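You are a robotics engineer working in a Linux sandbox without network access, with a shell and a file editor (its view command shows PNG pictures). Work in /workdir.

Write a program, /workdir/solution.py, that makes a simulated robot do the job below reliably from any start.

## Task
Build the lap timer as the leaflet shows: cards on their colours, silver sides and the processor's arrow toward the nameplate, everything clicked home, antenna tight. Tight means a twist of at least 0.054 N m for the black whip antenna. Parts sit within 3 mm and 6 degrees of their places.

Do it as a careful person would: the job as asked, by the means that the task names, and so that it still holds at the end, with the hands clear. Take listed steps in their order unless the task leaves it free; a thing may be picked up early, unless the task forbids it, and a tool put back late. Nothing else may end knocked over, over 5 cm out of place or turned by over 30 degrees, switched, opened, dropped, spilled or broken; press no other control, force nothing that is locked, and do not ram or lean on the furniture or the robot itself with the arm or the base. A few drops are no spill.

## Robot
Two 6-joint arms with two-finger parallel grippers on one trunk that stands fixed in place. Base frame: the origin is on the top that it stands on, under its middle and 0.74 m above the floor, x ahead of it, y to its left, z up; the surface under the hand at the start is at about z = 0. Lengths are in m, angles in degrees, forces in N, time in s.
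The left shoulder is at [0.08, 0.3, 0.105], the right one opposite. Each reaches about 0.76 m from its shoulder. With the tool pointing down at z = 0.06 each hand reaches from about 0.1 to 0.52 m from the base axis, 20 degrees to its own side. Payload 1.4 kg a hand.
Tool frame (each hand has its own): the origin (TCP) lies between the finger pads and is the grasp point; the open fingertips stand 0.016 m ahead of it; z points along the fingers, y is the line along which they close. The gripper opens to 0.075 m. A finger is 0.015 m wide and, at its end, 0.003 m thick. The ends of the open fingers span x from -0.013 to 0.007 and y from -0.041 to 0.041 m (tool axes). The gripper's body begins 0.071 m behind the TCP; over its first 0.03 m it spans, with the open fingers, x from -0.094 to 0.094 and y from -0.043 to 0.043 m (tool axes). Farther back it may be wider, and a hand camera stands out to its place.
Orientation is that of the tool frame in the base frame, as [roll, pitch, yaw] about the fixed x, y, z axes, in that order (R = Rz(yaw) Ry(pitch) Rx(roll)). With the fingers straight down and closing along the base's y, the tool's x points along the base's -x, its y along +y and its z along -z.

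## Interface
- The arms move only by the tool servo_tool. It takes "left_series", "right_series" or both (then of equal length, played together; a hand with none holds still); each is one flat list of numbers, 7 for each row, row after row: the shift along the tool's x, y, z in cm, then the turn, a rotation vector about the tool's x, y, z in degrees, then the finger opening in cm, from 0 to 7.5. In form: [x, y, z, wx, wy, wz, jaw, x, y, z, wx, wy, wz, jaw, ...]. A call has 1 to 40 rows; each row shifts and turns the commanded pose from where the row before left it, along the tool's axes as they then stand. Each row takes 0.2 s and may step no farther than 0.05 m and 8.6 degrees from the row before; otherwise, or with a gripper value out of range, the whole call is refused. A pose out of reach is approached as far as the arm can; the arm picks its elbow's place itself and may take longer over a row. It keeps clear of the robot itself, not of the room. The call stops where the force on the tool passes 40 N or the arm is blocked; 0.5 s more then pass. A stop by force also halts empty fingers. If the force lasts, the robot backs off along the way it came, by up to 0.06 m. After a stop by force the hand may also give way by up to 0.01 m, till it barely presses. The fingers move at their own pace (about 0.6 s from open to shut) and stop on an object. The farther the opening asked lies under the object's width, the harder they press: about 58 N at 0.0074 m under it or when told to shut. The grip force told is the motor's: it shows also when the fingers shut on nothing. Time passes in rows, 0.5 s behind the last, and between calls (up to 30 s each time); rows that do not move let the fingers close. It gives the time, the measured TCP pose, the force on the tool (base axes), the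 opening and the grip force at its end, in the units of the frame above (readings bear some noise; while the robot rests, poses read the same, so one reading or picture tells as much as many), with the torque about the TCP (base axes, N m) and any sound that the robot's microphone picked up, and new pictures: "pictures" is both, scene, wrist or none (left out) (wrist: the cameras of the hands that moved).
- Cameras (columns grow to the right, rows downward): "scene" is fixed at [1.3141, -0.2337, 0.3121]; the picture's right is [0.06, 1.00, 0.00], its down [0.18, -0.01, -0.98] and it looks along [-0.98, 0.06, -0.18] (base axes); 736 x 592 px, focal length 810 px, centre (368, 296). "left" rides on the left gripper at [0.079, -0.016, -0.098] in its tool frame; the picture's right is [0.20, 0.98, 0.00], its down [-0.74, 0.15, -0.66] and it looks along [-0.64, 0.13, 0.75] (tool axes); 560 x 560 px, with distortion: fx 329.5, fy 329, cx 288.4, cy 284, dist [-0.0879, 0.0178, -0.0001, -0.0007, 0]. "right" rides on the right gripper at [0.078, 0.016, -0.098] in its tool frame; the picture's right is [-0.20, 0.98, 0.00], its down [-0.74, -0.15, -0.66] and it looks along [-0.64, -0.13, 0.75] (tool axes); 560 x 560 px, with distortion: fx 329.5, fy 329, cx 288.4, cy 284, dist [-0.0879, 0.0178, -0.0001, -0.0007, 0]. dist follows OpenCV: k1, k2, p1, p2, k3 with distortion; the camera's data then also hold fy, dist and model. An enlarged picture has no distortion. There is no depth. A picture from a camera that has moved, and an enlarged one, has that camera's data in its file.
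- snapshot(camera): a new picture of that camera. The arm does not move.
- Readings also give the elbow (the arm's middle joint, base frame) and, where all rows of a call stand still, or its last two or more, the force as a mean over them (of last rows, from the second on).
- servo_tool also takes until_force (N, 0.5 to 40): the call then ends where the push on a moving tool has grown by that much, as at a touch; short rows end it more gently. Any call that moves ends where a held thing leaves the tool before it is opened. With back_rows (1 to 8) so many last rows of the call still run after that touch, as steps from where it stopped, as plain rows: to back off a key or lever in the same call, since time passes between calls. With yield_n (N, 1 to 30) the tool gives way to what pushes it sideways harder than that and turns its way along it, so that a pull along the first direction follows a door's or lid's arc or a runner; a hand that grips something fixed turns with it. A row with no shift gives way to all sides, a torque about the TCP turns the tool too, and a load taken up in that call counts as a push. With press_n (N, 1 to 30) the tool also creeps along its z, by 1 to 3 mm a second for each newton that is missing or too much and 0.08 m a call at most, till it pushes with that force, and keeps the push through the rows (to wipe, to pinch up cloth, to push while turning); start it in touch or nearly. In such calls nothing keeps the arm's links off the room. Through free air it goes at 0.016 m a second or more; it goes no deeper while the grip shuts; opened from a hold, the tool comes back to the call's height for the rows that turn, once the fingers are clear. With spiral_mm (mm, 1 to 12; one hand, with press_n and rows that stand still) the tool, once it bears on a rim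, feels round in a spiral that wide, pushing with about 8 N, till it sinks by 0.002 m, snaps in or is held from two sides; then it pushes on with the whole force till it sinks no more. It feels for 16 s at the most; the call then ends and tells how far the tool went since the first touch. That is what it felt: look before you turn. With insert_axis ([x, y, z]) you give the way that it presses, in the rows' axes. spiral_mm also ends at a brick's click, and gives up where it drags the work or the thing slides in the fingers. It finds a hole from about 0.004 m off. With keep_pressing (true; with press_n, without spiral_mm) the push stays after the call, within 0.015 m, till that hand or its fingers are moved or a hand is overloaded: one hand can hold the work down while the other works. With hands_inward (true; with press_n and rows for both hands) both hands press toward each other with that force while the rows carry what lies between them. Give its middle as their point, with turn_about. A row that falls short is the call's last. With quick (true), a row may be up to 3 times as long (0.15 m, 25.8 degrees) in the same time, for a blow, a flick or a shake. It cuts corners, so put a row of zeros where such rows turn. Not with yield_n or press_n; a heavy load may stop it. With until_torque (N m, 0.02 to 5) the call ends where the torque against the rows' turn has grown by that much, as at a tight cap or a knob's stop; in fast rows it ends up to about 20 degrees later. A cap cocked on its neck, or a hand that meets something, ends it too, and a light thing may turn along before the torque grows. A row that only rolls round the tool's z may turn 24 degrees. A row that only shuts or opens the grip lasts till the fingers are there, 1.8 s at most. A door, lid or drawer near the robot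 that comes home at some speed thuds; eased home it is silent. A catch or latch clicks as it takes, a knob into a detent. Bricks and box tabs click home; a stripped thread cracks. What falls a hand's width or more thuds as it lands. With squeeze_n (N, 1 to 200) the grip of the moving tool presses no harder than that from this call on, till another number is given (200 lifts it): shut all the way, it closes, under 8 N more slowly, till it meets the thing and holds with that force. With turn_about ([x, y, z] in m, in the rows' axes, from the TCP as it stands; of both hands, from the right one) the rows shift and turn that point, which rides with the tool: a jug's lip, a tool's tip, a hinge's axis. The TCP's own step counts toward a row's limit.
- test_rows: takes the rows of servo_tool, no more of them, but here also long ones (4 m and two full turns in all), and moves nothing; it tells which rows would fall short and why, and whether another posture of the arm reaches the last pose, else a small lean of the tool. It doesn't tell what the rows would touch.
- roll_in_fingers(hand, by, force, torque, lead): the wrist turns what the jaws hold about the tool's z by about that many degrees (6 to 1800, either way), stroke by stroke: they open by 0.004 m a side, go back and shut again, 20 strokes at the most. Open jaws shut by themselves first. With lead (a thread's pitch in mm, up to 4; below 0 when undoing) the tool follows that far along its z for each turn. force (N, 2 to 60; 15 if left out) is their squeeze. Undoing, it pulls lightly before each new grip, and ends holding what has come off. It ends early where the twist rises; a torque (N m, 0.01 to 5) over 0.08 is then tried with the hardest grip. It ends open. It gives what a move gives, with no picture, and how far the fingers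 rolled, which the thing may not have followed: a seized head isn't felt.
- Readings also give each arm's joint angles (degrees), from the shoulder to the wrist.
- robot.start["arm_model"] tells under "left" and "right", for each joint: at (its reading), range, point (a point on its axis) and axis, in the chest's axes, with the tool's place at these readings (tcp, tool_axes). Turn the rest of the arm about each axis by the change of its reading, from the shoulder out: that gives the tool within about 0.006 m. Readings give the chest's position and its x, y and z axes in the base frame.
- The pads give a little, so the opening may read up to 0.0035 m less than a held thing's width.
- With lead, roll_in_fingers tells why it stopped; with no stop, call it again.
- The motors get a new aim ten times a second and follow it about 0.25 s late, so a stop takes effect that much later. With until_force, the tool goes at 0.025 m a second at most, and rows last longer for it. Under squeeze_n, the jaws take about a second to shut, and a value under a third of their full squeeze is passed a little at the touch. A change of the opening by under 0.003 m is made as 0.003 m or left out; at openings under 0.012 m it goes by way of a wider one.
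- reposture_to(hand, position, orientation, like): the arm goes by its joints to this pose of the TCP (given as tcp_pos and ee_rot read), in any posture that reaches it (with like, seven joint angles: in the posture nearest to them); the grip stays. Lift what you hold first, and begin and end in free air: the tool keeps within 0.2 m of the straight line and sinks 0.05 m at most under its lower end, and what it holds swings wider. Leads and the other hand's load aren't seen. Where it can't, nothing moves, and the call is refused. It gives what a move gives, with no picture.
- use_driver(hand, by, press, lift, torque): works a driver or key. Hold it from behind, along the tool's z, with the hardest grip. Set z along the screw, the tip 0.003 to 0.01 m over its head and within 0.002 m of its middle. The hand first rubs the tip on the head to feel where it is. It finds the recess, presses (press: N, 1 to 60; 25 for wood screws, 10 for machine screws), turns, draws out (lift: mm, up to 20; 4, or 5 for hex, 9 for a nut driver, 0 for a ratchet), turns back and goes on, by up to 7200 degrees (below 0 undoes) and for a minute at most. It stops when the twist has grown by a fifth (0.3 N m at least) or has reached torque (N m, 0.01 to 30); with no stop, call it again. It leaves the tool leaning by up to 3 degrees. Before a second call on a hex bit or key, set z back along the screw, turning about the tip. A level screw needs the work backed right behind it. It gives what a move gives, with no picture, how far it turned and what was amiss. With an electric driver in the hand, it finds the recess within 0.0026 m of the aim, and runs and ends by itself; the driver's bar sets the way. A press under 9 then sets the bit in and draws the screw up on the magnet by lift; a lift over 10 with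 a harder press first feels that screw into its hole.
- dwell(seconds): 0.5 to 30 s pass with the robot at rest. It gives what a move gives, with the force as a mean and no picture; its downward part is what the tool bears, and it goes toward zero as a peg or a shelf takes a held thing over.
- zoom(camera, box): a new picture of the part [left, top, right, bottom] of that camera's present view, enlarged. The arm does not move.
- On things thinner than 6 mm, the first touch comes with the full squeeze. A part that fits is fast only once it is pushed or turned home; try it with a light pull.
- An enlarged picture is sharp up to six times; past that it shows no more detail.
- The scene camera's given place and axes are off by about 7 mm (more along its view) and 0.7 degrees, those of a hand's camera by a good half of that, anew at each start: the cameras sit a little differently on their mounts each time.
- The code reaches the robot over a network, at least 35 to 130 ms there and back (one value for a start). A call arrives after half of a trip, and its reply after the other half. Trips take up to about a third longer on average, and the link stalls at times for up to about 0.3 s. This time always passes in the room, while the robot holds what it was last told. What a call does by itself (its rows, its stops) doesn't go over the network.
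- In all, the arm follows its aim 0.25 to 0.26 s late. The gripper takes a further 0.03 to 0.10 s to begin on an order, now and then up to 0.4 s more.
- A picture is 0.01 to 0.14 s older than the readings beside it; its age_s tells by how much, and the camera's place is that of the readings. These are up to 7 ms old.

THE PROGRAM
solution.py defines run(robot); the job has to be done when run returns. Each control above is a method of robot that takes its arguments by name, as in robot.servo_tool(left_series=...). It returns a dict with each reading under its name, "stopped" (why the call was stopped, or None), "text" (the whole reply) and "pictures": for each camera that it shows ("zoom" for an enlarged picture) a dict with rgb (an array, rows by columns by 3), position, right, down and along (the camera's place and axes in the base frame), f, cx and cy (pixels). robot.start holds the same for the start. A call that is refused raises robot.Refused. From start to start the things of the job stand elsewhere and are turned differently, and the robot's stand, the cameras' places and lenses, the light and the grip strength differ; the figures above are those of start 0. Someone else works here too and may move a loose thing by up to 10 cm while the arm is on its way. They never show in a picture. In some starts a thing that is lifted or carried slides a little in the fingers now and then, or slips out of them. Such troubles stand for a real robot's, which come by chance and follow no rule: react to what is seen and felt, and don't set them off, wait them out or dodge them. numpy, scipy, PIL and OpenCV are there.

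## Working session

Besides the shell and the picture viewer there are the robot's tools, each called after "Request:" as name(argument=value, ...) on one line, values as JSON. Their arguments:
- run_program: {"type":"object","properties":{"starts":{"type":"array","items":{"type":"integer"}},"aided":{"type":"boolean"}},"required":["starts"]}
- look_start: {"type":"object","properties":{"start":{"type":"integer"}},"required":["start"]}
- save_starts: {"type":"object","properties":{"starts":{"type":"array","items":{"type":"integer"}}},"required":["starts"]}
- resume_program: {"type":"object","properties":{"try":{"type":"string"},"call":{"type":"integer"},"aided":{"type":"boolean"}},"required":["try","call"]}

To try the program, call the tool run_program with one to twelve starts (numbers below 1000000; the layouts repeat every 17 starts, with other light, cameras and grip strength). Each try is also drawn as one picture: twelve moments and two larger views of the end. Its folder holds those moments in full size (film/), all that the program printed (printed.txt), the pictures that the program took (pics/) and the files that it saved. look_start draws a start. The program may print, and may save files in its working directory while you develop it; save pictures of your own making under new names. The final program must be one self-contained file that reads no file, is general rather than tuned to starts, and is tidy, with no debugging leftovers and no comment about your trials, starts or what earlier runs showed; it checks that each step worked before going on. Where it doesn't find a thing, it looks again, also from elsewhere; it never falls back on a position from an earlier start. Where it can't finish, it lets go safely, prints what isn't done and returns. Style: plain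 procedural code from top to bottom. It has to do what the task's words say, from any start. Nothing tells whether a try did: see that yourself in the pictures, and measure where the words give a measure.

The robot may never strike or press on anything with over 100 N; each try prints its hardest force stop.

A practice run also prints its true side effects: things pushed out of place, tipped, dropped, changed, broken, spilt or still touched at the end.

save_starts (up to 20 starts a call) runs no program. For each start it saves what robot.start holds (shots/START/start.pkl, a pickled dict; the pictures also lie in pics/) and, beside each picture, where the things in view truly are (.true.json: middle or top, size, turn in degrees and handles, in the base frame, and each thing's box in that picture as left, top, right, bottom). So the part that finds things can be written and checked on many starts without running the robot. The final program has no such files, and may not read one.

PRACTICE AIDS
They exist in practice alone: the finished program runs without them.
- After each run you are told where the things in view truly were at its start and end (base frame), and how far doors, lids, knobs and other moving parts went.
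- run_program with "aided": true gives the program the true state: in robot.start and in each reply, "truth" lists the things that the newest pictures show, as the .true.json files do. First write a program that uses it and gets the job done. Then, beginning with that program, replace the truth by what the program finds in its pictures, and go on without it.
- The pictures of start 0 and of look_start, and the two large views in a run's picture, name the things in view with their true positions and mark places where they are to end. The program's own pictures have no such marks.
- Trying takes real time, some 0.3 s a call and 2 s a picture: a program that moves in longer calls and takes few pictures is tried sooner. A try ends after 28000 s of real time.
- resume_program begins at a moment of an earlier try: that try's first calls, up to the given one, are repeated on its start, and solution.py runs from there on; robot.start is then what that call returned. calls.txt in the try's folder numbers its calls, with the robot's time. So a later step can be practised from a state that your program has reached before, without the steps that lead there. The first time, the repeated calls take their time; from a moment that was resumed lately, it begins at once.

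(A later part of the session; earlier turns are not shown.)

View /workdir/runs/002_start1/pics/000_scene.png

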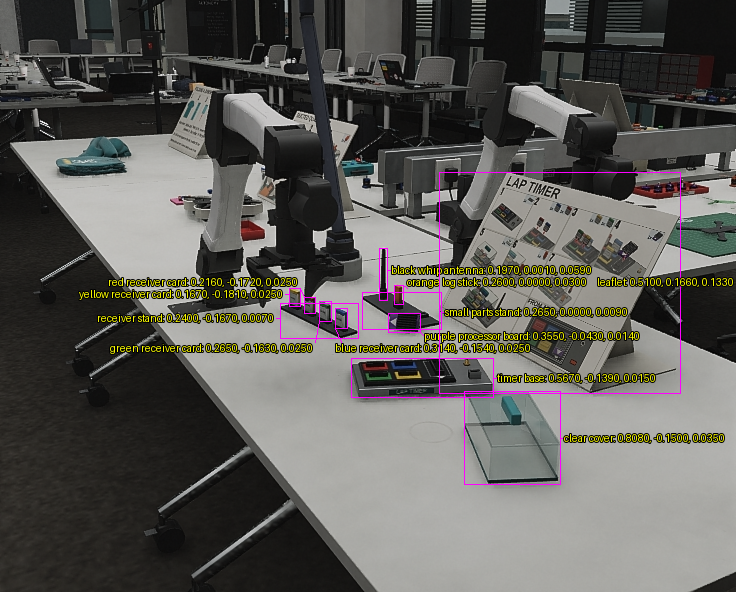

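```bash
cd /workdir; cat > tab.py <<'E'
import json,pickle,numpy as np
for s in range(17):
    t=json.load(open(f'shots/{s}/pics/000_scene.true.json'))
    st=pickle.load(open(f'shots/{s}/start.pkl','rb'))
    p=st['pictures']['scene']
    print('==',s,'cam',p['position'],p['along'],p['f'],p['rgb'].shape, 'R',st['right_tcp_pos'],'L',st['left_tcp_pos'], st['pictures']['right']['f'])
    for th in t['things']:
        print('   %-24s'%th['name'],th['centre'],th['size'],th['yaw'],th['tilt'],th['foot_top_z'],{k:v for k,v in th.items() if k not in('name','centre','size','yaw','tilt','foot_top_z','box')})
E
python3 tab.py
python3 -c "
from PIL import Image
for k in range(0,17,6):
    im=Image.new('RGB',(736*3,592*2))
    for i,s in enumerate(range(k,min(k+6,17))):
        im.paste(Image.open(f'shots/{s}/pics/000_scene.png'),((i%3)*736,(i//3)*592))
    im.save(f'pics/sheet{k}.png')
"
```

```text
== 0 cam [ 1.3141 -0.2337  0.3121] [-0.9823  0.0637 -0.1761] 809.9 (592, 736, 3) R [0.398, -0.2969, 0.1177] L [0.3964, 0.2964, 0.1099] 329.5
   timer base               [0.485, -0.108, 0.015] [0.21, 0.1, 0.03] 91.0 0 [0.0, 0.03] {}
   red receiver card        [0.234, -0.11, 0.025] [0.028, 0.008, 0.036] -2.0 0 [0.007, 0.043] {}
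   blue receiver card       [0.334, -0.113, 0.025] [0.028, 0.008, 0.036] -2.0 0 [0.007, 0.043] {}
   green receiver card      [0.284, -0.111, 0.025] [0.028, 0.008, 0.036] -2.0 0 [0.007, 0.043] {}
   yellow receiver card     [0.184, -0.108, 0.025] [0.028, 0.008, 0.036] -2.0 0 [0.007, 0.043] {}
   purple processor board   [0.33, -0.183, 0.01] [0.03, 0.056, 0.02] -152.0 0 [0.0, 0.02] {}
   clear cover              [0.678, -0.165, 0.035] [0.15, 0.088, 0.07] 176.0 0 [0.0, 0.07] {}
   orange log stick         [0.269, -0.028, 0.03] [0.018, 0.009, 0.045] 6.0 0 [0.007, 0.052] {}
   black whip antenna       [0.207, -0.035, 0.059] [0.016, 0.016, 0.106] 96.0 0 [0.006, 0.112] {}
   leaflet                  [0.461, 0.162, 0.133] [0.42, 0.193, 0.265] 6.0 0 [0.0, 0.265] {}
   receiver stand           [0.259, -0.11, 0.007] [0.2, 0.04, 0.013] -2.0 0 [0.0, 0.013] {}
   small parts stand        [0.274, -0.027, 0.009] [0.2, 0.066, 0.018] 6.0 0 [0.0, 0.018] {}
== 1 cam [ 1.5652 -0.7698  0.5379] [-0.8363  0.4455 -0.3196] 813.3 (592, 736, 3) R [0.396, -0.2965, 0.1195] L [0.3969, 0.2971, 0.112] 329.5
   timer base               [0.567, -0.139, 0.015] [0.21, 0.1, 0.03] 69.0 0 [0.0, 0.03] {}
   red receiver card        [0.216, -0.172, 0.025] [0.028, 0.008, 0.036] 11.0 0 [0.007, 0.043] {}
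   blue receiver card       [0.314, -0.154, 0.025] [0.028, 0.008, 0.036] 11.0 0 [0.007, 0.043] {}
   green receiver card      [0.265, -0.163, 0.025] [0.028, 0.008, 0.036] 11.0 0 [0.007, 0.043] {}
   yellow receiver card     [0.167, -0.181, 0.025] [0.028, 0.008, 0.036] 11.0 0 [0.007, 0.043] {}
   purple processor board   [0.355, -0.043, 0.014] [0.03, 0.056, 0.02] -40.0 49 [-0.004, 0.032] {}
   clear cover              [0.808, -0.15, 0.035] [0.15, 0.088, 0.07] -23.0 0 [0.0, 0.07] {}
   orange log stick         [0.26, 0.0, 0.03] [0.018, 0.009, 0.045] -1.0 0 [0.007, 0.052] {}
   black whip antenna       [0.197, 0.001, 0.059] [0.016, 0.016, 0.106] 89.0 0 [0.006, 0.112] {}
   leaflet                  [0.51, 0.166, 0.133] [0.42, 0.193, 0.265] 1.0 0 [0.0, 0.265] {}
   receiver stand           [0.24, -0.167, 0.007] [0.2, 0.04, 0.013] 11.0 0 [0.0, 0.013] {}
   small parts stand        [0.265, 0.0, 0.009] [0.2, 0.066, 0.018] -1.0 0 [0.0, 0.018] {}
== 2 cam [ 1.203  -0.4284  0.4839] [-0.8408  0.3343 -0.4257] 717.9 (592, 736, 3) R [0.3972, -0.2967, 0.1183] L [0.3043, 0.298, 0.1342] 329.5
   timer base               [0.556, -0.188, 0.015] [0.21, 0.1, 0.03] -95.0 0 [0.0, 0.03] {}
   red receiver card        [0.22, -0.141, 0.025] [0.028, 0.008, 0.036] -38.0 0 [0.007, 0.043] {}
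   blue receiver card       [0.298, -0.203, 0.025] [0.028, 0.008, 0.036] -38.0 0 [0.007, 0.043] {}
   green receiver card      [0.259, -0.172, 0.025] [0.028, 0.008, 0.036] -38.0 0 [0.007, 0.043] {}
   yellow receiver card     [0.18, -0.11, 0.025] [0.028, 0.008, 0.036] -38.0 0 [0.007, 0.043] {}
   purple processor board   [0.131, 0.009, 0.01] [0.03, 0.056, 0.02] -78.0 0 [0.0, 0.02] {}
   clear cover              [0.771, 0.002, 0.035] [0.15, 0.088, 0.07] -179.0 0 [0.0, 0.07] {}
   orange log stick         [0.309, 0.014, 0.03] [0.018, 0.009, 0.045] -4.0 0 [0.007, 0.052] {}
   black whip antenna       [0.246, 0.019, 0.059] [0.016, 0.016, 0.106] 87.0 0 [0.006, 0.112] {}
   leaflet                  [0.407, 0.19, 0.133] [0.42, 0.193, 0.265] 12.0 0 [0.0, 0.265] {}
   receiver stand           [0.239, -0.156, 0.007] [0.2, 0.04, 0.013] -38.0 0 [0.0, 0.013] {}
   small parts stand        [0.314, 0.014, 0.009] [0.2, 0.066, 0.018] -4.0 0 [0.0, 0.018] {}
== 3 cam [-1.0903  1.5732  0.6805] [ 0.598  -0.7663 -0.2348] 813.3 (592, 736, 3) R [0.3955, -0.2975, 0.1206] L [0.3948, 0.2964, 0.1128] 329.5
   timer base               [0.277, -0.2, 0.015] [0.21, 0.1, 0.03] -179.0 0 [0.0, 0.03] {}
   red receiver card        [0.149, 0.066, 0.025] [0.028, 0.008, 0.036] -65.0 0 [0.007, 0.043] {}
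   blue receiver card       [0.192, -0.025, 0.025] [0.028, 0.008, 0.036] -65.0 0 [0.007, 0.043] {}
   green receiver card      [0.17, 0.02, 0.025] [0.028, 0.008, 0.036] -65.0 0 [0.007, 0.043] {}
   yellow receiver card     [0.128, 0.111, 0.025] [0.028, 0.008, 0.036] -65.0 0 [0.007, 0.043] {}
   purple processor board   [0.396, -0.082, 0.01] [0.03, 0.056, 0.02] -161.0 0 [0.0, 0.02] {}
   clear cover              [0.196, -0.448, 0.035] [0.15, 0.088, 0.07] -84.0 0 [0.0, 0.07] {}
   orange log stick         [0.319, 0.134, 0.03] [0.018, 0.009, 0.045] -86.0 0 [0.007, 0.052] {}
   black whip antenna       [0.314, 0.197, 0.059] [0.016, 0.016, 0.106] 4.0 0 [0.006, 0.112] {}
   small parts stand        [0.319, 0.129, 0.009] [0.2, 0.066, 0.018] -86.0 0 [0.0, 0.018] {}
   leaflet                  [0.552, -0.126, 0.133] [0.42, 0.193, 0.265] -85.0 0 [0.0, 0.265] {}
   receiver stand           [0.16, 0.043, 0.007] [0.2, 0.04, 0.013] -65.0 0 [0.0, 0.013] {}
   wire reel                [0.63, -0.62, 0.013] [0.056, 0.055, 0.026] -10.0 0 [0.0, 0.026] {}
== 4 cam [ 1.2515 -0.6021  0.5111] [-0.7898  0.4442 -0.423 ] 768.4 (592, 736, 3) R [0.3961, -0.2963, 0.1195] L [0.2926, 0.3745, 0.1281] 329.5
   timer base               [0.552, -0.232, 0.015] [0.21, 0.1, 0.03] -110.0 0 [0.0, 0.03] {}
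   red receiver card        [0.275, -0.204, 0.025] [0.028, 0.008, 0.036] 2.0 0 [0.007, 0.043] {}
   blue receiver card       [0.375, -0.201, 0.025] [0.028, 0.008, 0.036] 2.0 0 [0.007, 0.043] {}
   green receiver card      [0.325, -0.202, 0.025] [0.028, 0.008, 0.036] 2.0 0 [0.007, 0.043] {}
   yellow receiver card     [0.225, -0.205, 0.025] [0.028, 0.008, 0.036] 2.0 0 [0.007, 0.043] {}
   purple processor board   [0.506, -0.057, 0.01] [0.03, 0.056, 0.02] 84.0 0 [0.0, 0.02] {}
   clear cover              [0.774, -0.128, 0.035] [0.15, 0.088, 0.07] -49.0 0 [0.0, 0.07] {}
   orange log stick         [0.33, -0.011, 0.03] [0.018, 0.009, 0.045] -12.0 0 [0.007, 0.052] {}
   black whip antenna       [0.268, 0.003, 0.059] [0.016, 0.016, 0.106] 78.0 0 [0.006, 0.112] {}
   receiver stand           [0.3, -0.203, 0.007] [0.2, 0.04, 0.013] 2.0 0 [0.0, 0.013] {}
   hex driver               [0.126, 0.48, 0.009] [0.172, 0.017, 0.017] -179.0 0 [0.0, 0.017] {}
   hex driver               [0.126, 0.52, 0.009] [0.172, 0.017, 0.017] 180.0 0 [0.0, 0.017] {}
   hex driver               [0.126, 0.56, 0.009] [0.172, 0.017, 0.017] 180.0 0 [0.0, 0.017] {}
   leaflet                  [0.53, 0.229, 0.133] [0.42, 0.193, 0.265] -2.0 0 [0.0, 0.265] {}
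   small parts stand        [0.334, -0.012, 0.009] [0.2, 0.066, 0.018] -12.0 0 [0.0, 0.018] {}
== 5 cam [ 1.2094 -0.6359  0.4159] [-0.8006  0.5266 -0.286 ] 694.1 (592, 736, 3) R [0.398, -0.2968, 0.1161] L [0.3053, 0.2965, 0.1311] 329.5
   timer base               [0.475, -0.076, 0.015] [0.21, 0.1, 0.03] 76.0 0 [0.0, 0.03] {}
   red receiver card        [0.221, -0.184, 0.025] [0.028, 0.008, 0.036] 13.0 0 [0.007, 0.043] {}
   blue receiver card       [0.319, -0.161, 0.025] [0.028, 0.008, 0.036] 13.0 0 [0.007, 0.043] {}
   green receiver card      [0.27, -0.172, 0.025] [0.028, 0.008, 0.036] 13.0 0 [0.007, 0.043] {}
   yellow receiver card     [0.173, -0.196, 0.025] [0.028, 0.008, 0.036] 13.0 0 [0.007, 0.043] {}
   purple processor board   [0.292, 0.028, 0.013] [0.03, 0.056, 0.02] 138.0 10 [-0.002, 0.029] {}
   clear cover              [0.74, -0.047, 0.035] [0.15, 0.088, 0.07] -135.0 0 [0.0, 0.07] {}
   orange log stick         [0.21, 0.002, 0.03] [0.018, 0.009, 0.045] -19.0 0 [0.007, 0.052] {}
   black whip antenna       [0.151, 0.022, 0.059] [0.016, 0.016, 0.106] 71.0 0 [0.006, 0.112] {}
   receiver stand           [0.246, -0.178, 0.007] [0.2, 0.04, 0.013] 13.0 0 [0.0, 0.013] {}
   hex driver               [0.126, 0.48, 0.009] [0.172, 0.017, 0.017] -179.0 0 [0.0, 0.017] {}
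   hex driver               [0.126, 0.52, 0.009] [0.172, 0.017, 0.017] 180.0 0 [0.0, 0.017] {}
   leaflet                  [0.618, 0.217, 0.133] [0.42, 0.193, 0.265] -12.0 0 [0.0, 0.265] {}
   hex driver               [0.126, 0.56, 0.009] [0.172, 0.017, 0.017] 180.0 0 [0.0, 0.017] {}
   small parts stand        [0.215, 0.001, 0.009] [0.2, 0.066, 0.018] -19.0 0 [0.0, 0.018] {}
== 6 cam [ 1.2615 -0.3559  0.3731] [-0.8923  0.3659 -0.2645] 721.5 (592, 736, 3) R [0.3974, -0.2965, 0.1185] L [0.2899, 0.3755, 0.1473] 329.5
   timer base               [0.451, -0.111, 0.015] [0.21, 0.1, 0.03] -47.0 0 [0.0, 0.03] {}
   red receiver card        [0.183, -0.078, 0.025] [0.028, 0.008, 0.036] -18.0 0 [0.007, 0.043] {}
   blue receiver card       [0.278, -0.109, 0.025] [0.028, 0.008, 0.036] -18.0 0 [0.007, 0.043] {}
   green receiver card      [0.23, -0.093, 0.025] [0.028, 0.008, 0.036] -18.0 0 [0.007, 0.043] {}
   yellow receiver card     [0.135, -0.062, 0.025] [0.028, 0.008, 0.036] -18.0 0 [0.007, 0.043] {}
   purple processor board   [0.218, 0.195, 0.01] [0.03, 0.056, 0.02] 99.0 0 [0.0, 0.02] {}
   clear cover              [0.759, 0.055, 0.035] [0.15, 0.088, 0.07] 175.0 0 [0.0, 0.07] {}
   orange log stick         [0.188, 0.028, 0.03] [0.018, 0.009, 0.045] -6.0 0 [0.007, 0.052] {}
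   black whip antenna       [0.126, 0.035, 0.059] [0.016, 0.016, 0.106] 84.0 0 [0.006, 0.112] {}
   leaflet                  [0.545, 0.274, 0.133] [0.42, 0.193, 0.265] 10.0 0 [0.0, 0.265] {}
   receiver stand           [0.206, -0.086, 0.007] [0.2, 0.04, 0.013] -18.0 0 [0.0, 0.013] {}
   small parts stand        [0.193, 0.028, 0.009] [0.2, 0.066, 0.018] -6.0 0 [0.0, 0.018] {}
== 7 cam [ 1.3004 -0.3738  0.3563] [-0.9217  0.2576 -0.29  ] 735.3 (592, 736, 3) R [0.3987, -0.2963, 0.1168] L [0.3973, 0.2962, 0.1093] 329.5
   timer base               [0.745, -0.085, 0.015] [0.21, 0.1, 0.03] 45.0 0 [0.0, 0.03] {}
   red receiver card        [0.271, -0.148, 0.025] [0.028, 0.008, 0.036] -14.0 0 [0.007, 0.043] {}
   blue receiver card       [0.368, -0.172, 0.025] [0.028, 0.008, 0.036] -14.0 0 [0.007, 0.043] {}
   green receiver card      [0.319, -0.16, 0.025] [0.028, 0.008, 0.036] -14.0 0 [0.007, 0.043] {}
   yellow receiver card     [0.222, -0.136, 0.025] [0.028, 0.008, 0.036] -14.0 0 [0.007, 0.043] {}
   purple processor board   [0.114, 0.076, 0.01] [0.03, 0.056, 0.02] 76.0 0 [0.0, 0.02] {}
   clear cover              [0.496, -0.211, 0.035] [0.15, 0.088, 0.07] -129.0 0 [0.0, 0.07] {}
   orange log stick         [0.295, -0.025, 0.03] [0.018, 0.009, 0.045] 12.0 0 [0.007, 0.052] {}
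   black whip antenna       [0.233, -0.039, 0.059] [0.016, 0.016, 0.106] 102.0 0 [0.006, 0.112] {}
   leaflet                  [0.507, 0.192, 0.133] [0.42, 0.193, 0.265] 9.0 0 [0.0, 0.265] {}
   receiver stand           [0.295, -0.154, 0.007] [0.2, 0.04, 0.013] -14.0 0 [0.0, 0.013] {}
   small parts stand        [0.3, -0.024, 0.009] [0.2, 0.066, 0.018] 12.0 0 [0.0, 0.018] {}
== 8 cam [ 1.3197 -0.2834  0.4314] [-0.9321  0.2065 -0.2975] 730.3 (592, 736, 3) R [0.3975, -0.2966, 0.1181] L [0.2933, 0.3751, 0.1161] 329.5
   timer base               [0.494, 0.046, 0.015] [0.21, 0.1, 0.03] -5.0 0 [0.0, 0.03] {}
   red receiver card        [0.256, -0.198, 0.025] [0.028, 0.008, 0.036] 27.0 0 [0.007, 0.043] {}
   blue receiver card       [0.345, -0.152, 0.025] [0.028, 0.008, 0.036] 27.0 0 [0.007, 0.043] {}
   green receiver card      [0.301, -0.175, 0.025] [0.028, 0.008, 0.036] 27.0 0 [0.007, 0.043] {}
   yellow receiver card     [0.212, -0.222, 0.025] [0.028, 0.008, 0.036] 27.0 0 [0.007, 0.043] {}
   purple processor board   [0.442, -0.124, 0.01] [0.03, 0.056, 0.02] 20.0 0 [0.0, 0.02] {}
   clear cover              [0.534, -0.133, 0.035] [0.15, 0.088, 0.07] 83.0 0 [0.0, 0.07] {}
   orange log stick         [0.252, -0.022, 0.03] [0.018, 0.009, 0.045] 4.0 0 [0.007, 0.052] {}
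   black whip antenna       [0.19, -0.026, 0.059] [0.016, 0.016, 0.106] 94.0 0 [0.006, 0.112] {}
   receiver stand           [0.278, -0.187, 0.007] [0.2, 0.04, 0.013] 27.0 0 [0.0, 0.013] {}
   hex driver               [0.126, 0.48, 0.009] [0.172, 0.017, 0.017] -179.0 0 [0.0, 0.017] {}
   hex driver               [0.126, 0.52, 0.009] [0.172, 0.017, 0.017] 180.0 0 [0.0, 0.017] {}
   leaflet                  [0.576, 0.24, 0.133] [0.42, 0.193, 0.265] 1.0 0 [0.0, 0.265] {}
   small parts stand        [0.257, -0.021, 0.009] [0.2, 0.066, 0.018] 4.0 0 [0.0, 0.018] {}
== 9 cam [ 1.6042 -0.5603  0.4144] [-0.8998  0.3825 -0.2096] 813.3 (592, 736, 3) R [0.3972, -0.2968, 0.1184] L [0.2914, 0.3758, 0.1309] 329.5
   timer base               [0.506, -0.045, 0.015] [0.21, 0.1, 0.03] 180.0 0 [0.0, 0.03] {}
   red receiver card        [0.211, -0.153, 0.025] [0.028, 0.008, 0.036] 18.0 0 [0.007, 0.043] {}
   blue receiver card       [0.306, -0.122, 0.025] [0.028, 0.008, 0.036] 18.0 0 [0.007, 0.043] {}
   green receiver card      [0.258, -0.137, 0.025] [0.028, 0.008, 0.036] 18.0 0 [0.007, 0.043] {}
   yellow receiver card     [0.163, -0.169, 0.025] [0.028, 0.008, 0.036] 18.0 0 [0.007, 0.043] {}
   purple processor board   [0.365, 0.079, 0.01] [0.03, 0.056, 0.02] 0.0 0 [0.0, 0.02] {}
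   clear cover              [0.768, 0.018, 0.035] [0.15, 0.088, 0.07] -99.0 0 [0.0, 0.07] {}
   orange log stick         [0.181, 0.017, 0.03] [0.018, 0.009, 0.045] -6.0 0 [0.007, 0.052] {}
   black whip antenna       [0.118, 0.023, 0.059] [0.016, 0.016, 0.106] 84.0 0 [0.006, 0.112] {}
   receiver stand           [0.235, -0.145, 0.007] [0.2, 0.04, 0.013] 18.0 0 [0.0, 0.013] {}
   leaflet                  [0.549, 0.289, 0.133] [0.42, 0.193, 0.265] 6.0 0 [0.0, 0.265] {}
   small parts stand        [0.186, 0.016, 0.009] [0.2, 0.066, 0.018] -6.0 0 [0.0, 0.018] {}
== 10 cam [ 1.2255 -0.331   0.5235] [-0.8276  0.3187 -0.4621] 643.1 (592, 736, 3) R [0.3965, -0.2962, 0.1195] L [0.2924, 0.3764, 0.1197] 329.5
   timer base               [0.467, 0.031, 0.015] [0.21, 0.1, 0.03] 10.0 0 [0.0, 0.03] {}
   red receiver card        [0.301, -0.133, 0.025] [0.028, 0.008, 0.036] 30.0 0 [0.007, 0.043] {}
   blue receiver card       [0.388, -0.083, 0.025] [0.028, 0.008, 0.036] 30.0 0 [0.007, 0.043] {}
   green receiver card      [0.344, -0.108, 0.025] [0.028, 0.008, 0.036] 30.0 0 [0.007, 0.043] {}
   yellow receiver card     [0.258, -0.158, 0.025] [0.028, 0.008, 0.036] 30.0 0 [0.007, 0.043] {}
   purple processor board   [0.482, -0.122, 0.01] [0.03, 0.056, 0.02] -83.0 0 [0.0, 0.02] {}
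   clear cover              [0.695, -0.113, 0.035] [0.15, 0.088, 0.07] -50.0 0 [0.0, 0.07] {}
   orange log stick         [0.203, 0.082, 0.03] [0.018, 0.009, 0.045] 36.0 0 [0.007, 0.052] {}
   black whip antenna       [0.152, 0.045, 0.059] [0.016, 0.016, 0.106] 126.0 0 [0.006, 0.112] {}
   receiver stand           [0.323, -0.12, 0.007] [0.2, 0.04, 0.013] 30.0 0 [0.0, 0.013] {}
   leaflet                  [0.586, 0.27, 0.133] [0.42, 0.193, 0.265] 11.0 0 [0.0, 0.265] {}
   small parts stand        [0.207, 0.085, 0.009] [0.2, 0.066, 0.018] 36.0 0 [0.0, 0.018] {}
== 11 cam [-0.5476  0.3874  0.5522] [ 0.7118 -0.566  -0.4159] 671.6 (592, 736, 3) R [0.397, -0.2965, 0.1183] L [0.3968, 0.297, 0.1102] 329.5
   timer base               [0.288, -0.185, 0.015] [0.21, 0.1, 0.03] -114.0 0 [0.0, 0.03] {}
   red receiver card        [0.103, 0.069, 0.025] [0.028, 0.008, 0.036] -82.0 0 [0.007, 0.043] {}
   blue receiver card       [0.116, -0.03, 0.025] [0.028, 0.008, 0.036] -82.0 0 [0.007, 0.043] {}
   green receiver card      [0.109, 0.02, 0.025] [0.028, 0.008, 0.036] -82.0 0 [0.007, 0.043] {}
   yellow receiver card     [0.096, 0.119, 0.025] [0.028, 0.008, 0.036] -82.0 0 [0.007, 0.043] {}
   purple processor board   [0.291, -0.017, 0.01] [0.03, 0.056, 0.02] -161.0 0 [0.0, 0.02] {}
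   clear cover              [0.181, -0.527, 0.035] [0.15, 0.088, 0.07] -53.0 0 [0.0, 0.07] {}
   orange log stick         [0.35, 0.126, 0.03] [0.018, 0.009, 0.045] -84.0 0 [0.007, 0.052] {}
   black whip antenna       [0.343, 0.189, 0.059] [0.016, 0.016, 0.106] 6.0 0 [0.006, 0.112] {}
   leaflet                  [0.546, -0.197, 0.133] [0.42, 0.193, 0.265] -83.0 0 [0.0, 0.265] {}
   small parts stand        [0.35, 0.121, 0.009] [0.2, 0.066, 0.018] -84.0 0 [0.0, 0.018] {}
   receiver stand           [0.106, 0.045, 0.007] [0.2, 0.04, 0.013] -82.0 0 [0.0, 0.013] {}
   wire reel                [0.63, -0.62, 0.013] [0.056, 0.055, 0.026] -10.0 0 [0.0, 0.026] {}
== 12 cam [ 1.9653 -0.6905  0.4692] [-0.9025  0.3841 -0.1947] 813.3 (592, 736, 3) R [0.3944, -0.2966, 0.1214] L [0.2913, 0.3757, 0.1288] 329.5
   timer base               [0.539, -0.025, 0.015] [0.21, 0.1, 0.03] 88.0 0 [0.0, 0.03] {}
   red receiver card        [0.171, -0.101, 0.025] [0.028, 0.008, 0.036] -9.0 0 [0.007, 0.043] {}
   blue receiver card       [0.269, -0.117, 0.025] [0.028, 0.008, 0.036] -9.0 0 [0.007, 0.043] {}
   green receiver card      [0.22, -0.109, 0.025] [0.028, 0.008, 0.036] -9.0 0 [0.007, 0.043] {}
   yellow receiver card     [0.121, -0.093, 0.025] [0.028, 0.008, 0.036] -9.0 0 [0.007, 0.043] {}
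   purple processor board   [0.378, 0.079, 0.01] [0.03, 0.056, 0.02] 75.0 0 [0.0, 0.02] {}
   clear cover              [0.759, -0.098, 0.035] [0.15, 0.088, 0.07] 63.0 0 [0.0, 0.07] {}
   orange log stick         [0.195, 0.123, 0.03] [0.018, 0.009, 0.045] 1.0 0 [0.007, 0.052] {}
   black whip antenna       [0.132, 0.122, 0.059] [0.016, 0.016, 0.106] 91.0 0 [0.006, 0.112] {}
   leaflet                  [0.558, 0.278, 0.133] [0.42, 0.193, 0.265] 7.0 0 [0.0, 0.265] {}
   small parts stand        [0.2, 0.123, 0.009] [0.2, 0.066, 0.018] 1.0 0 [0.0, 0.018] {}
   receiver stand           [0.195, -0.105, 0.007] [0.2, 0.04, 0.013] -9.0 0 [0.0, 0.013] {}
== 13 cam [ 1.8121 -0.8958  0.5213] [-0.8557  0.4681 -0.2205] 813.3 (592, 736, 3) R [0.397, -0.2968, 0.1183] L [0.2911, 0.3748, 0.1119] 329.5
   timer base               [0.457, 0.016, 0.015] [0.21, 0.1, 0.03] -174.0 0 [0.0, 0.03] {}
   red receiver card        [0.327, -0.203, 0.025] [0.028, 0.008, 0.036] 17.0 0 [0.007, 0.043] {}
   blue receiver card       [0.422, -0.173, 0.025] [0.028, 0.008, 0.036] 17.0 0 [0.007, 0.043] {}
   green receiver card      [0.375, -0.188, 0.025] [0.028, 0.008, 0.036] 17.0 0 [0.007, 0.043] {}
   yellow receiver card     [0.279, -0.218, 0.025] [0.028, 0.008, 0.036] 17.0 0 [0.007, 0.043] {}
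   purple processor board   [0.25, 0.12, 0.01] [0.03, 0.056, 0.02] -89.0 0 [0.0, 0.02] {}
   clear cover              [0.658, -0.132, 0.035] [0.15, 0.088, 0.07] 73.0 0 [0.0, 0.07] {}
   orange log stick         [0.209, 0.024, 0.03] [0.018, 0.009, 0.045] 1.0 0 [0.007, 0.052] {}
   black whip antenna       [0.146, 0.023, 0.059] [0.016, 0.016, 0.106] 91.0 0 [0.006, 0.112] {}
   receiver stand           [0.351, -0.196, 0.007] [0.2, 0.04, 0.013] 17.0 0 [0.0, 0.013] {}
   leaflet                  [0.574, 0.224, 0.133] [0.42, 0.193, 0.265] -8.0 0 [0.0, 0.265] {}
   small parts stand        [0.214, 0.024, 0.009] [0.2, 0.066, 0.018] 1.0 0 [0.0, 0.018] {}
== 14 cam [ 1.3417 -0.2263  0.3649] [-0.9612  0.1172 -0.2498] 667.7 (592, 736, 3) R [0.3975, -0.2963, 0.1188] L [0.3966, 0.2967, 0.1117] 329.5
   timer base               [0.513, -0.219, 0.015] [0.21, 0.1, 0.03] -85.0 0 [0.0, 0.03] {}
   red receiver card        [0.238, -0.184, 0.025] [0.028, 0.008, 0.036] 31.0 0 [0.007, 0.043] {}
   blue receiver card       [0.323, -0.133, 0.025] [0.028, 0.008, 0.036] 31.0 0 [0.007, 0.043] {}
   green receiver card      [0.28, -0.158, 0.025] [0.028, 0.008, 0.036] 31.0 0 [0.007, 0.043] {}
   yellow receiver card     [0.195, -0.21, 0.025] [0.028, 0.008, 0.036] 31.0 0 [0.007, 0.043] {}
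   purple processor board   [0.23, 0.091, 0.01] [0.03, 0.056, 0.02] -39.0 0 [0.0, 0.02] {}
   clear cover              [0.716, -0.123, 0.035] [0.15, 0.088, 0.07] 14.0 0 [0.0, 0.07] {}
   orange log stick         [0.304, -0.019, 0.03] [0.018, 0.009, 0.045] -2.0 0 [0.007, 0.052] {}
   black whip antenna       [0.241, -0.017, 0.059] [0.016, 0.016, 0.106] 88.0 0 [0.006, 0.112] {}
   leaflet                  [0.562, 0.204, 0.133] [0.42, 0.193, 0.265] 16.0 0 [0.0, 0.265] {}
   receiver stand           [0.259, -0.171, 0.007] [0.2, 0.04, 0.013] 31.0 0 [0.0, 0.013] {}
   small parts stand        [0.309, -0.019, 0.009] [0.2, 0.066, 0.018] -2.0 0 [0.0, 0.018] {}
== 15 cam [ 1.3281 -0.4111  0.3543] [-0.9244  0.3094 -0.2231] 813.3 (592, 736, 3) R [0.3978, -0.2968, 0.1172] L [0.3963, 0.2967, 0.1091] 329.5
   timer base               [0.499, -0.143, 0.015] [0.21, 0.1, 0.03] 45.0 0 [0.0, 0.03] {}
   red receiver card        [0.214, -0.163, 0.025] [0.028, 0.008, 0.036] 8.0 0 [0.007, 0.043] {}
   blue receiver card       [0.313, -0.149, 0.025] [0.028, 0.008, 0.036] 8.0 0 [0.007, 0.043] {}
   green receiver card      [0.264, -0.156, 0.025] [0.028, 0.008, 0.036] 8.0 0 [0.007, 0.043] {}
   yellow receiver card     [0.165, -0.17, 0.025] [0.028, 0.008, 0.036] 8.0 0 [0.007, 0.043] {}
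   purple processor board   [0.59, 0.015, 0.01] [0.03, 0.056, 0.02] 3.0 0 [0.0, 0.02] {}
   clear cover              [0.739, -0.052, 0.035] [0.15, 0.088, 0.07] 164.0 0 [0.0, 0.07] {}
   orange log stick         [0.266, -0.033, 0.03] [0.018, 0.009, 0.045] -6.0 0 [0.007, 0.052] {}
   black whip antenna       [0.203, -0.027, 0.059] [0.016, 0.016, 0.106] 84.0 0 [0.006, 0.112] {}
   leaflet                  [0.554, 0.173, 0.133] [0.42, 0.193, 0.265] 1.0 0 [0.0, 0.265] {}
   receiver stand           [0.239, -0.16, 0.007] [0.2, 0.04, 0.013] 8.0 0 [0.0, 0.013] {}
   small parts stand        [0.271, -0.034, 0.009] [0.2, 0.066, 0.018] -6.0 0 [0.0, 0.018] {}
== 16 cam [ 1.2592 -0.3057  0.5128] [-0.864   0.198  -0.4629] 643.5 (592, 736, 3) R [0.3954, -0.2968, 0.1202] L [0.3989, 0.297, 0.1111] 329.5
   timer base               [0.518, -0.217, 0.015] [0.21, 0.1, 0.03] 7.0 0 [0.0, 0.03] {}
   red receiver card        [0.225, -0.151, 0.025] [0.028, 0.008, 0.036] -2.0 0 [0.007, 0.043] {}
   blue receiver card       [0.325, -0.155, 0.025] [0.028, 0.008, 0.036] -2.0 0 [0.007, 0.043] {}
   green receiver card      [0.275, -0.153, 0.025] [0.028, 0.008, 0.036] -2.0 0 [0.007, 0.043] {}
   yellow receiver card     [0.175, -0.149, 0.025] [0.028, 0.008, 0.036] -2.0 0 [0.007, 0.043] {}
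   purple processor board   [0.346, -0.041, 0.016] [0.03, 0.056, 0.02] -170.0 19 [-0.003, 0.035] {}
   clear cover              [0.763, -0.069, 0.035] [0.15, 0.088, 0.07] -104.0 0 [0.0, 0.07] {}
   orange log stick         [0.243, -0.006, 0.03] [0.018, 0.009, 0.045] 0.0 0 [0.007, 0.052] {}
   black whip antenna       [0.18, -0.006, 0.059] [0.016, 0.016, 0.106] 90.0 0 [0.006, 0.112] {}
   leaflet                  [0.548, 0.2, 0.133] [0.42, 0.193, 0.265] 17.0 0 [0.0, 0.265] {}
   receiver stand           [0.25, -0.152, 0.007] [0.2, 0.04, 0.013] -2.0 0 [0.0, 0.013] {}
   small parts stand        [0.248, -0.006, 0.009] [0.2, 0.066, 0.018] 0.0 0 [0.0, 0.018] {}
```

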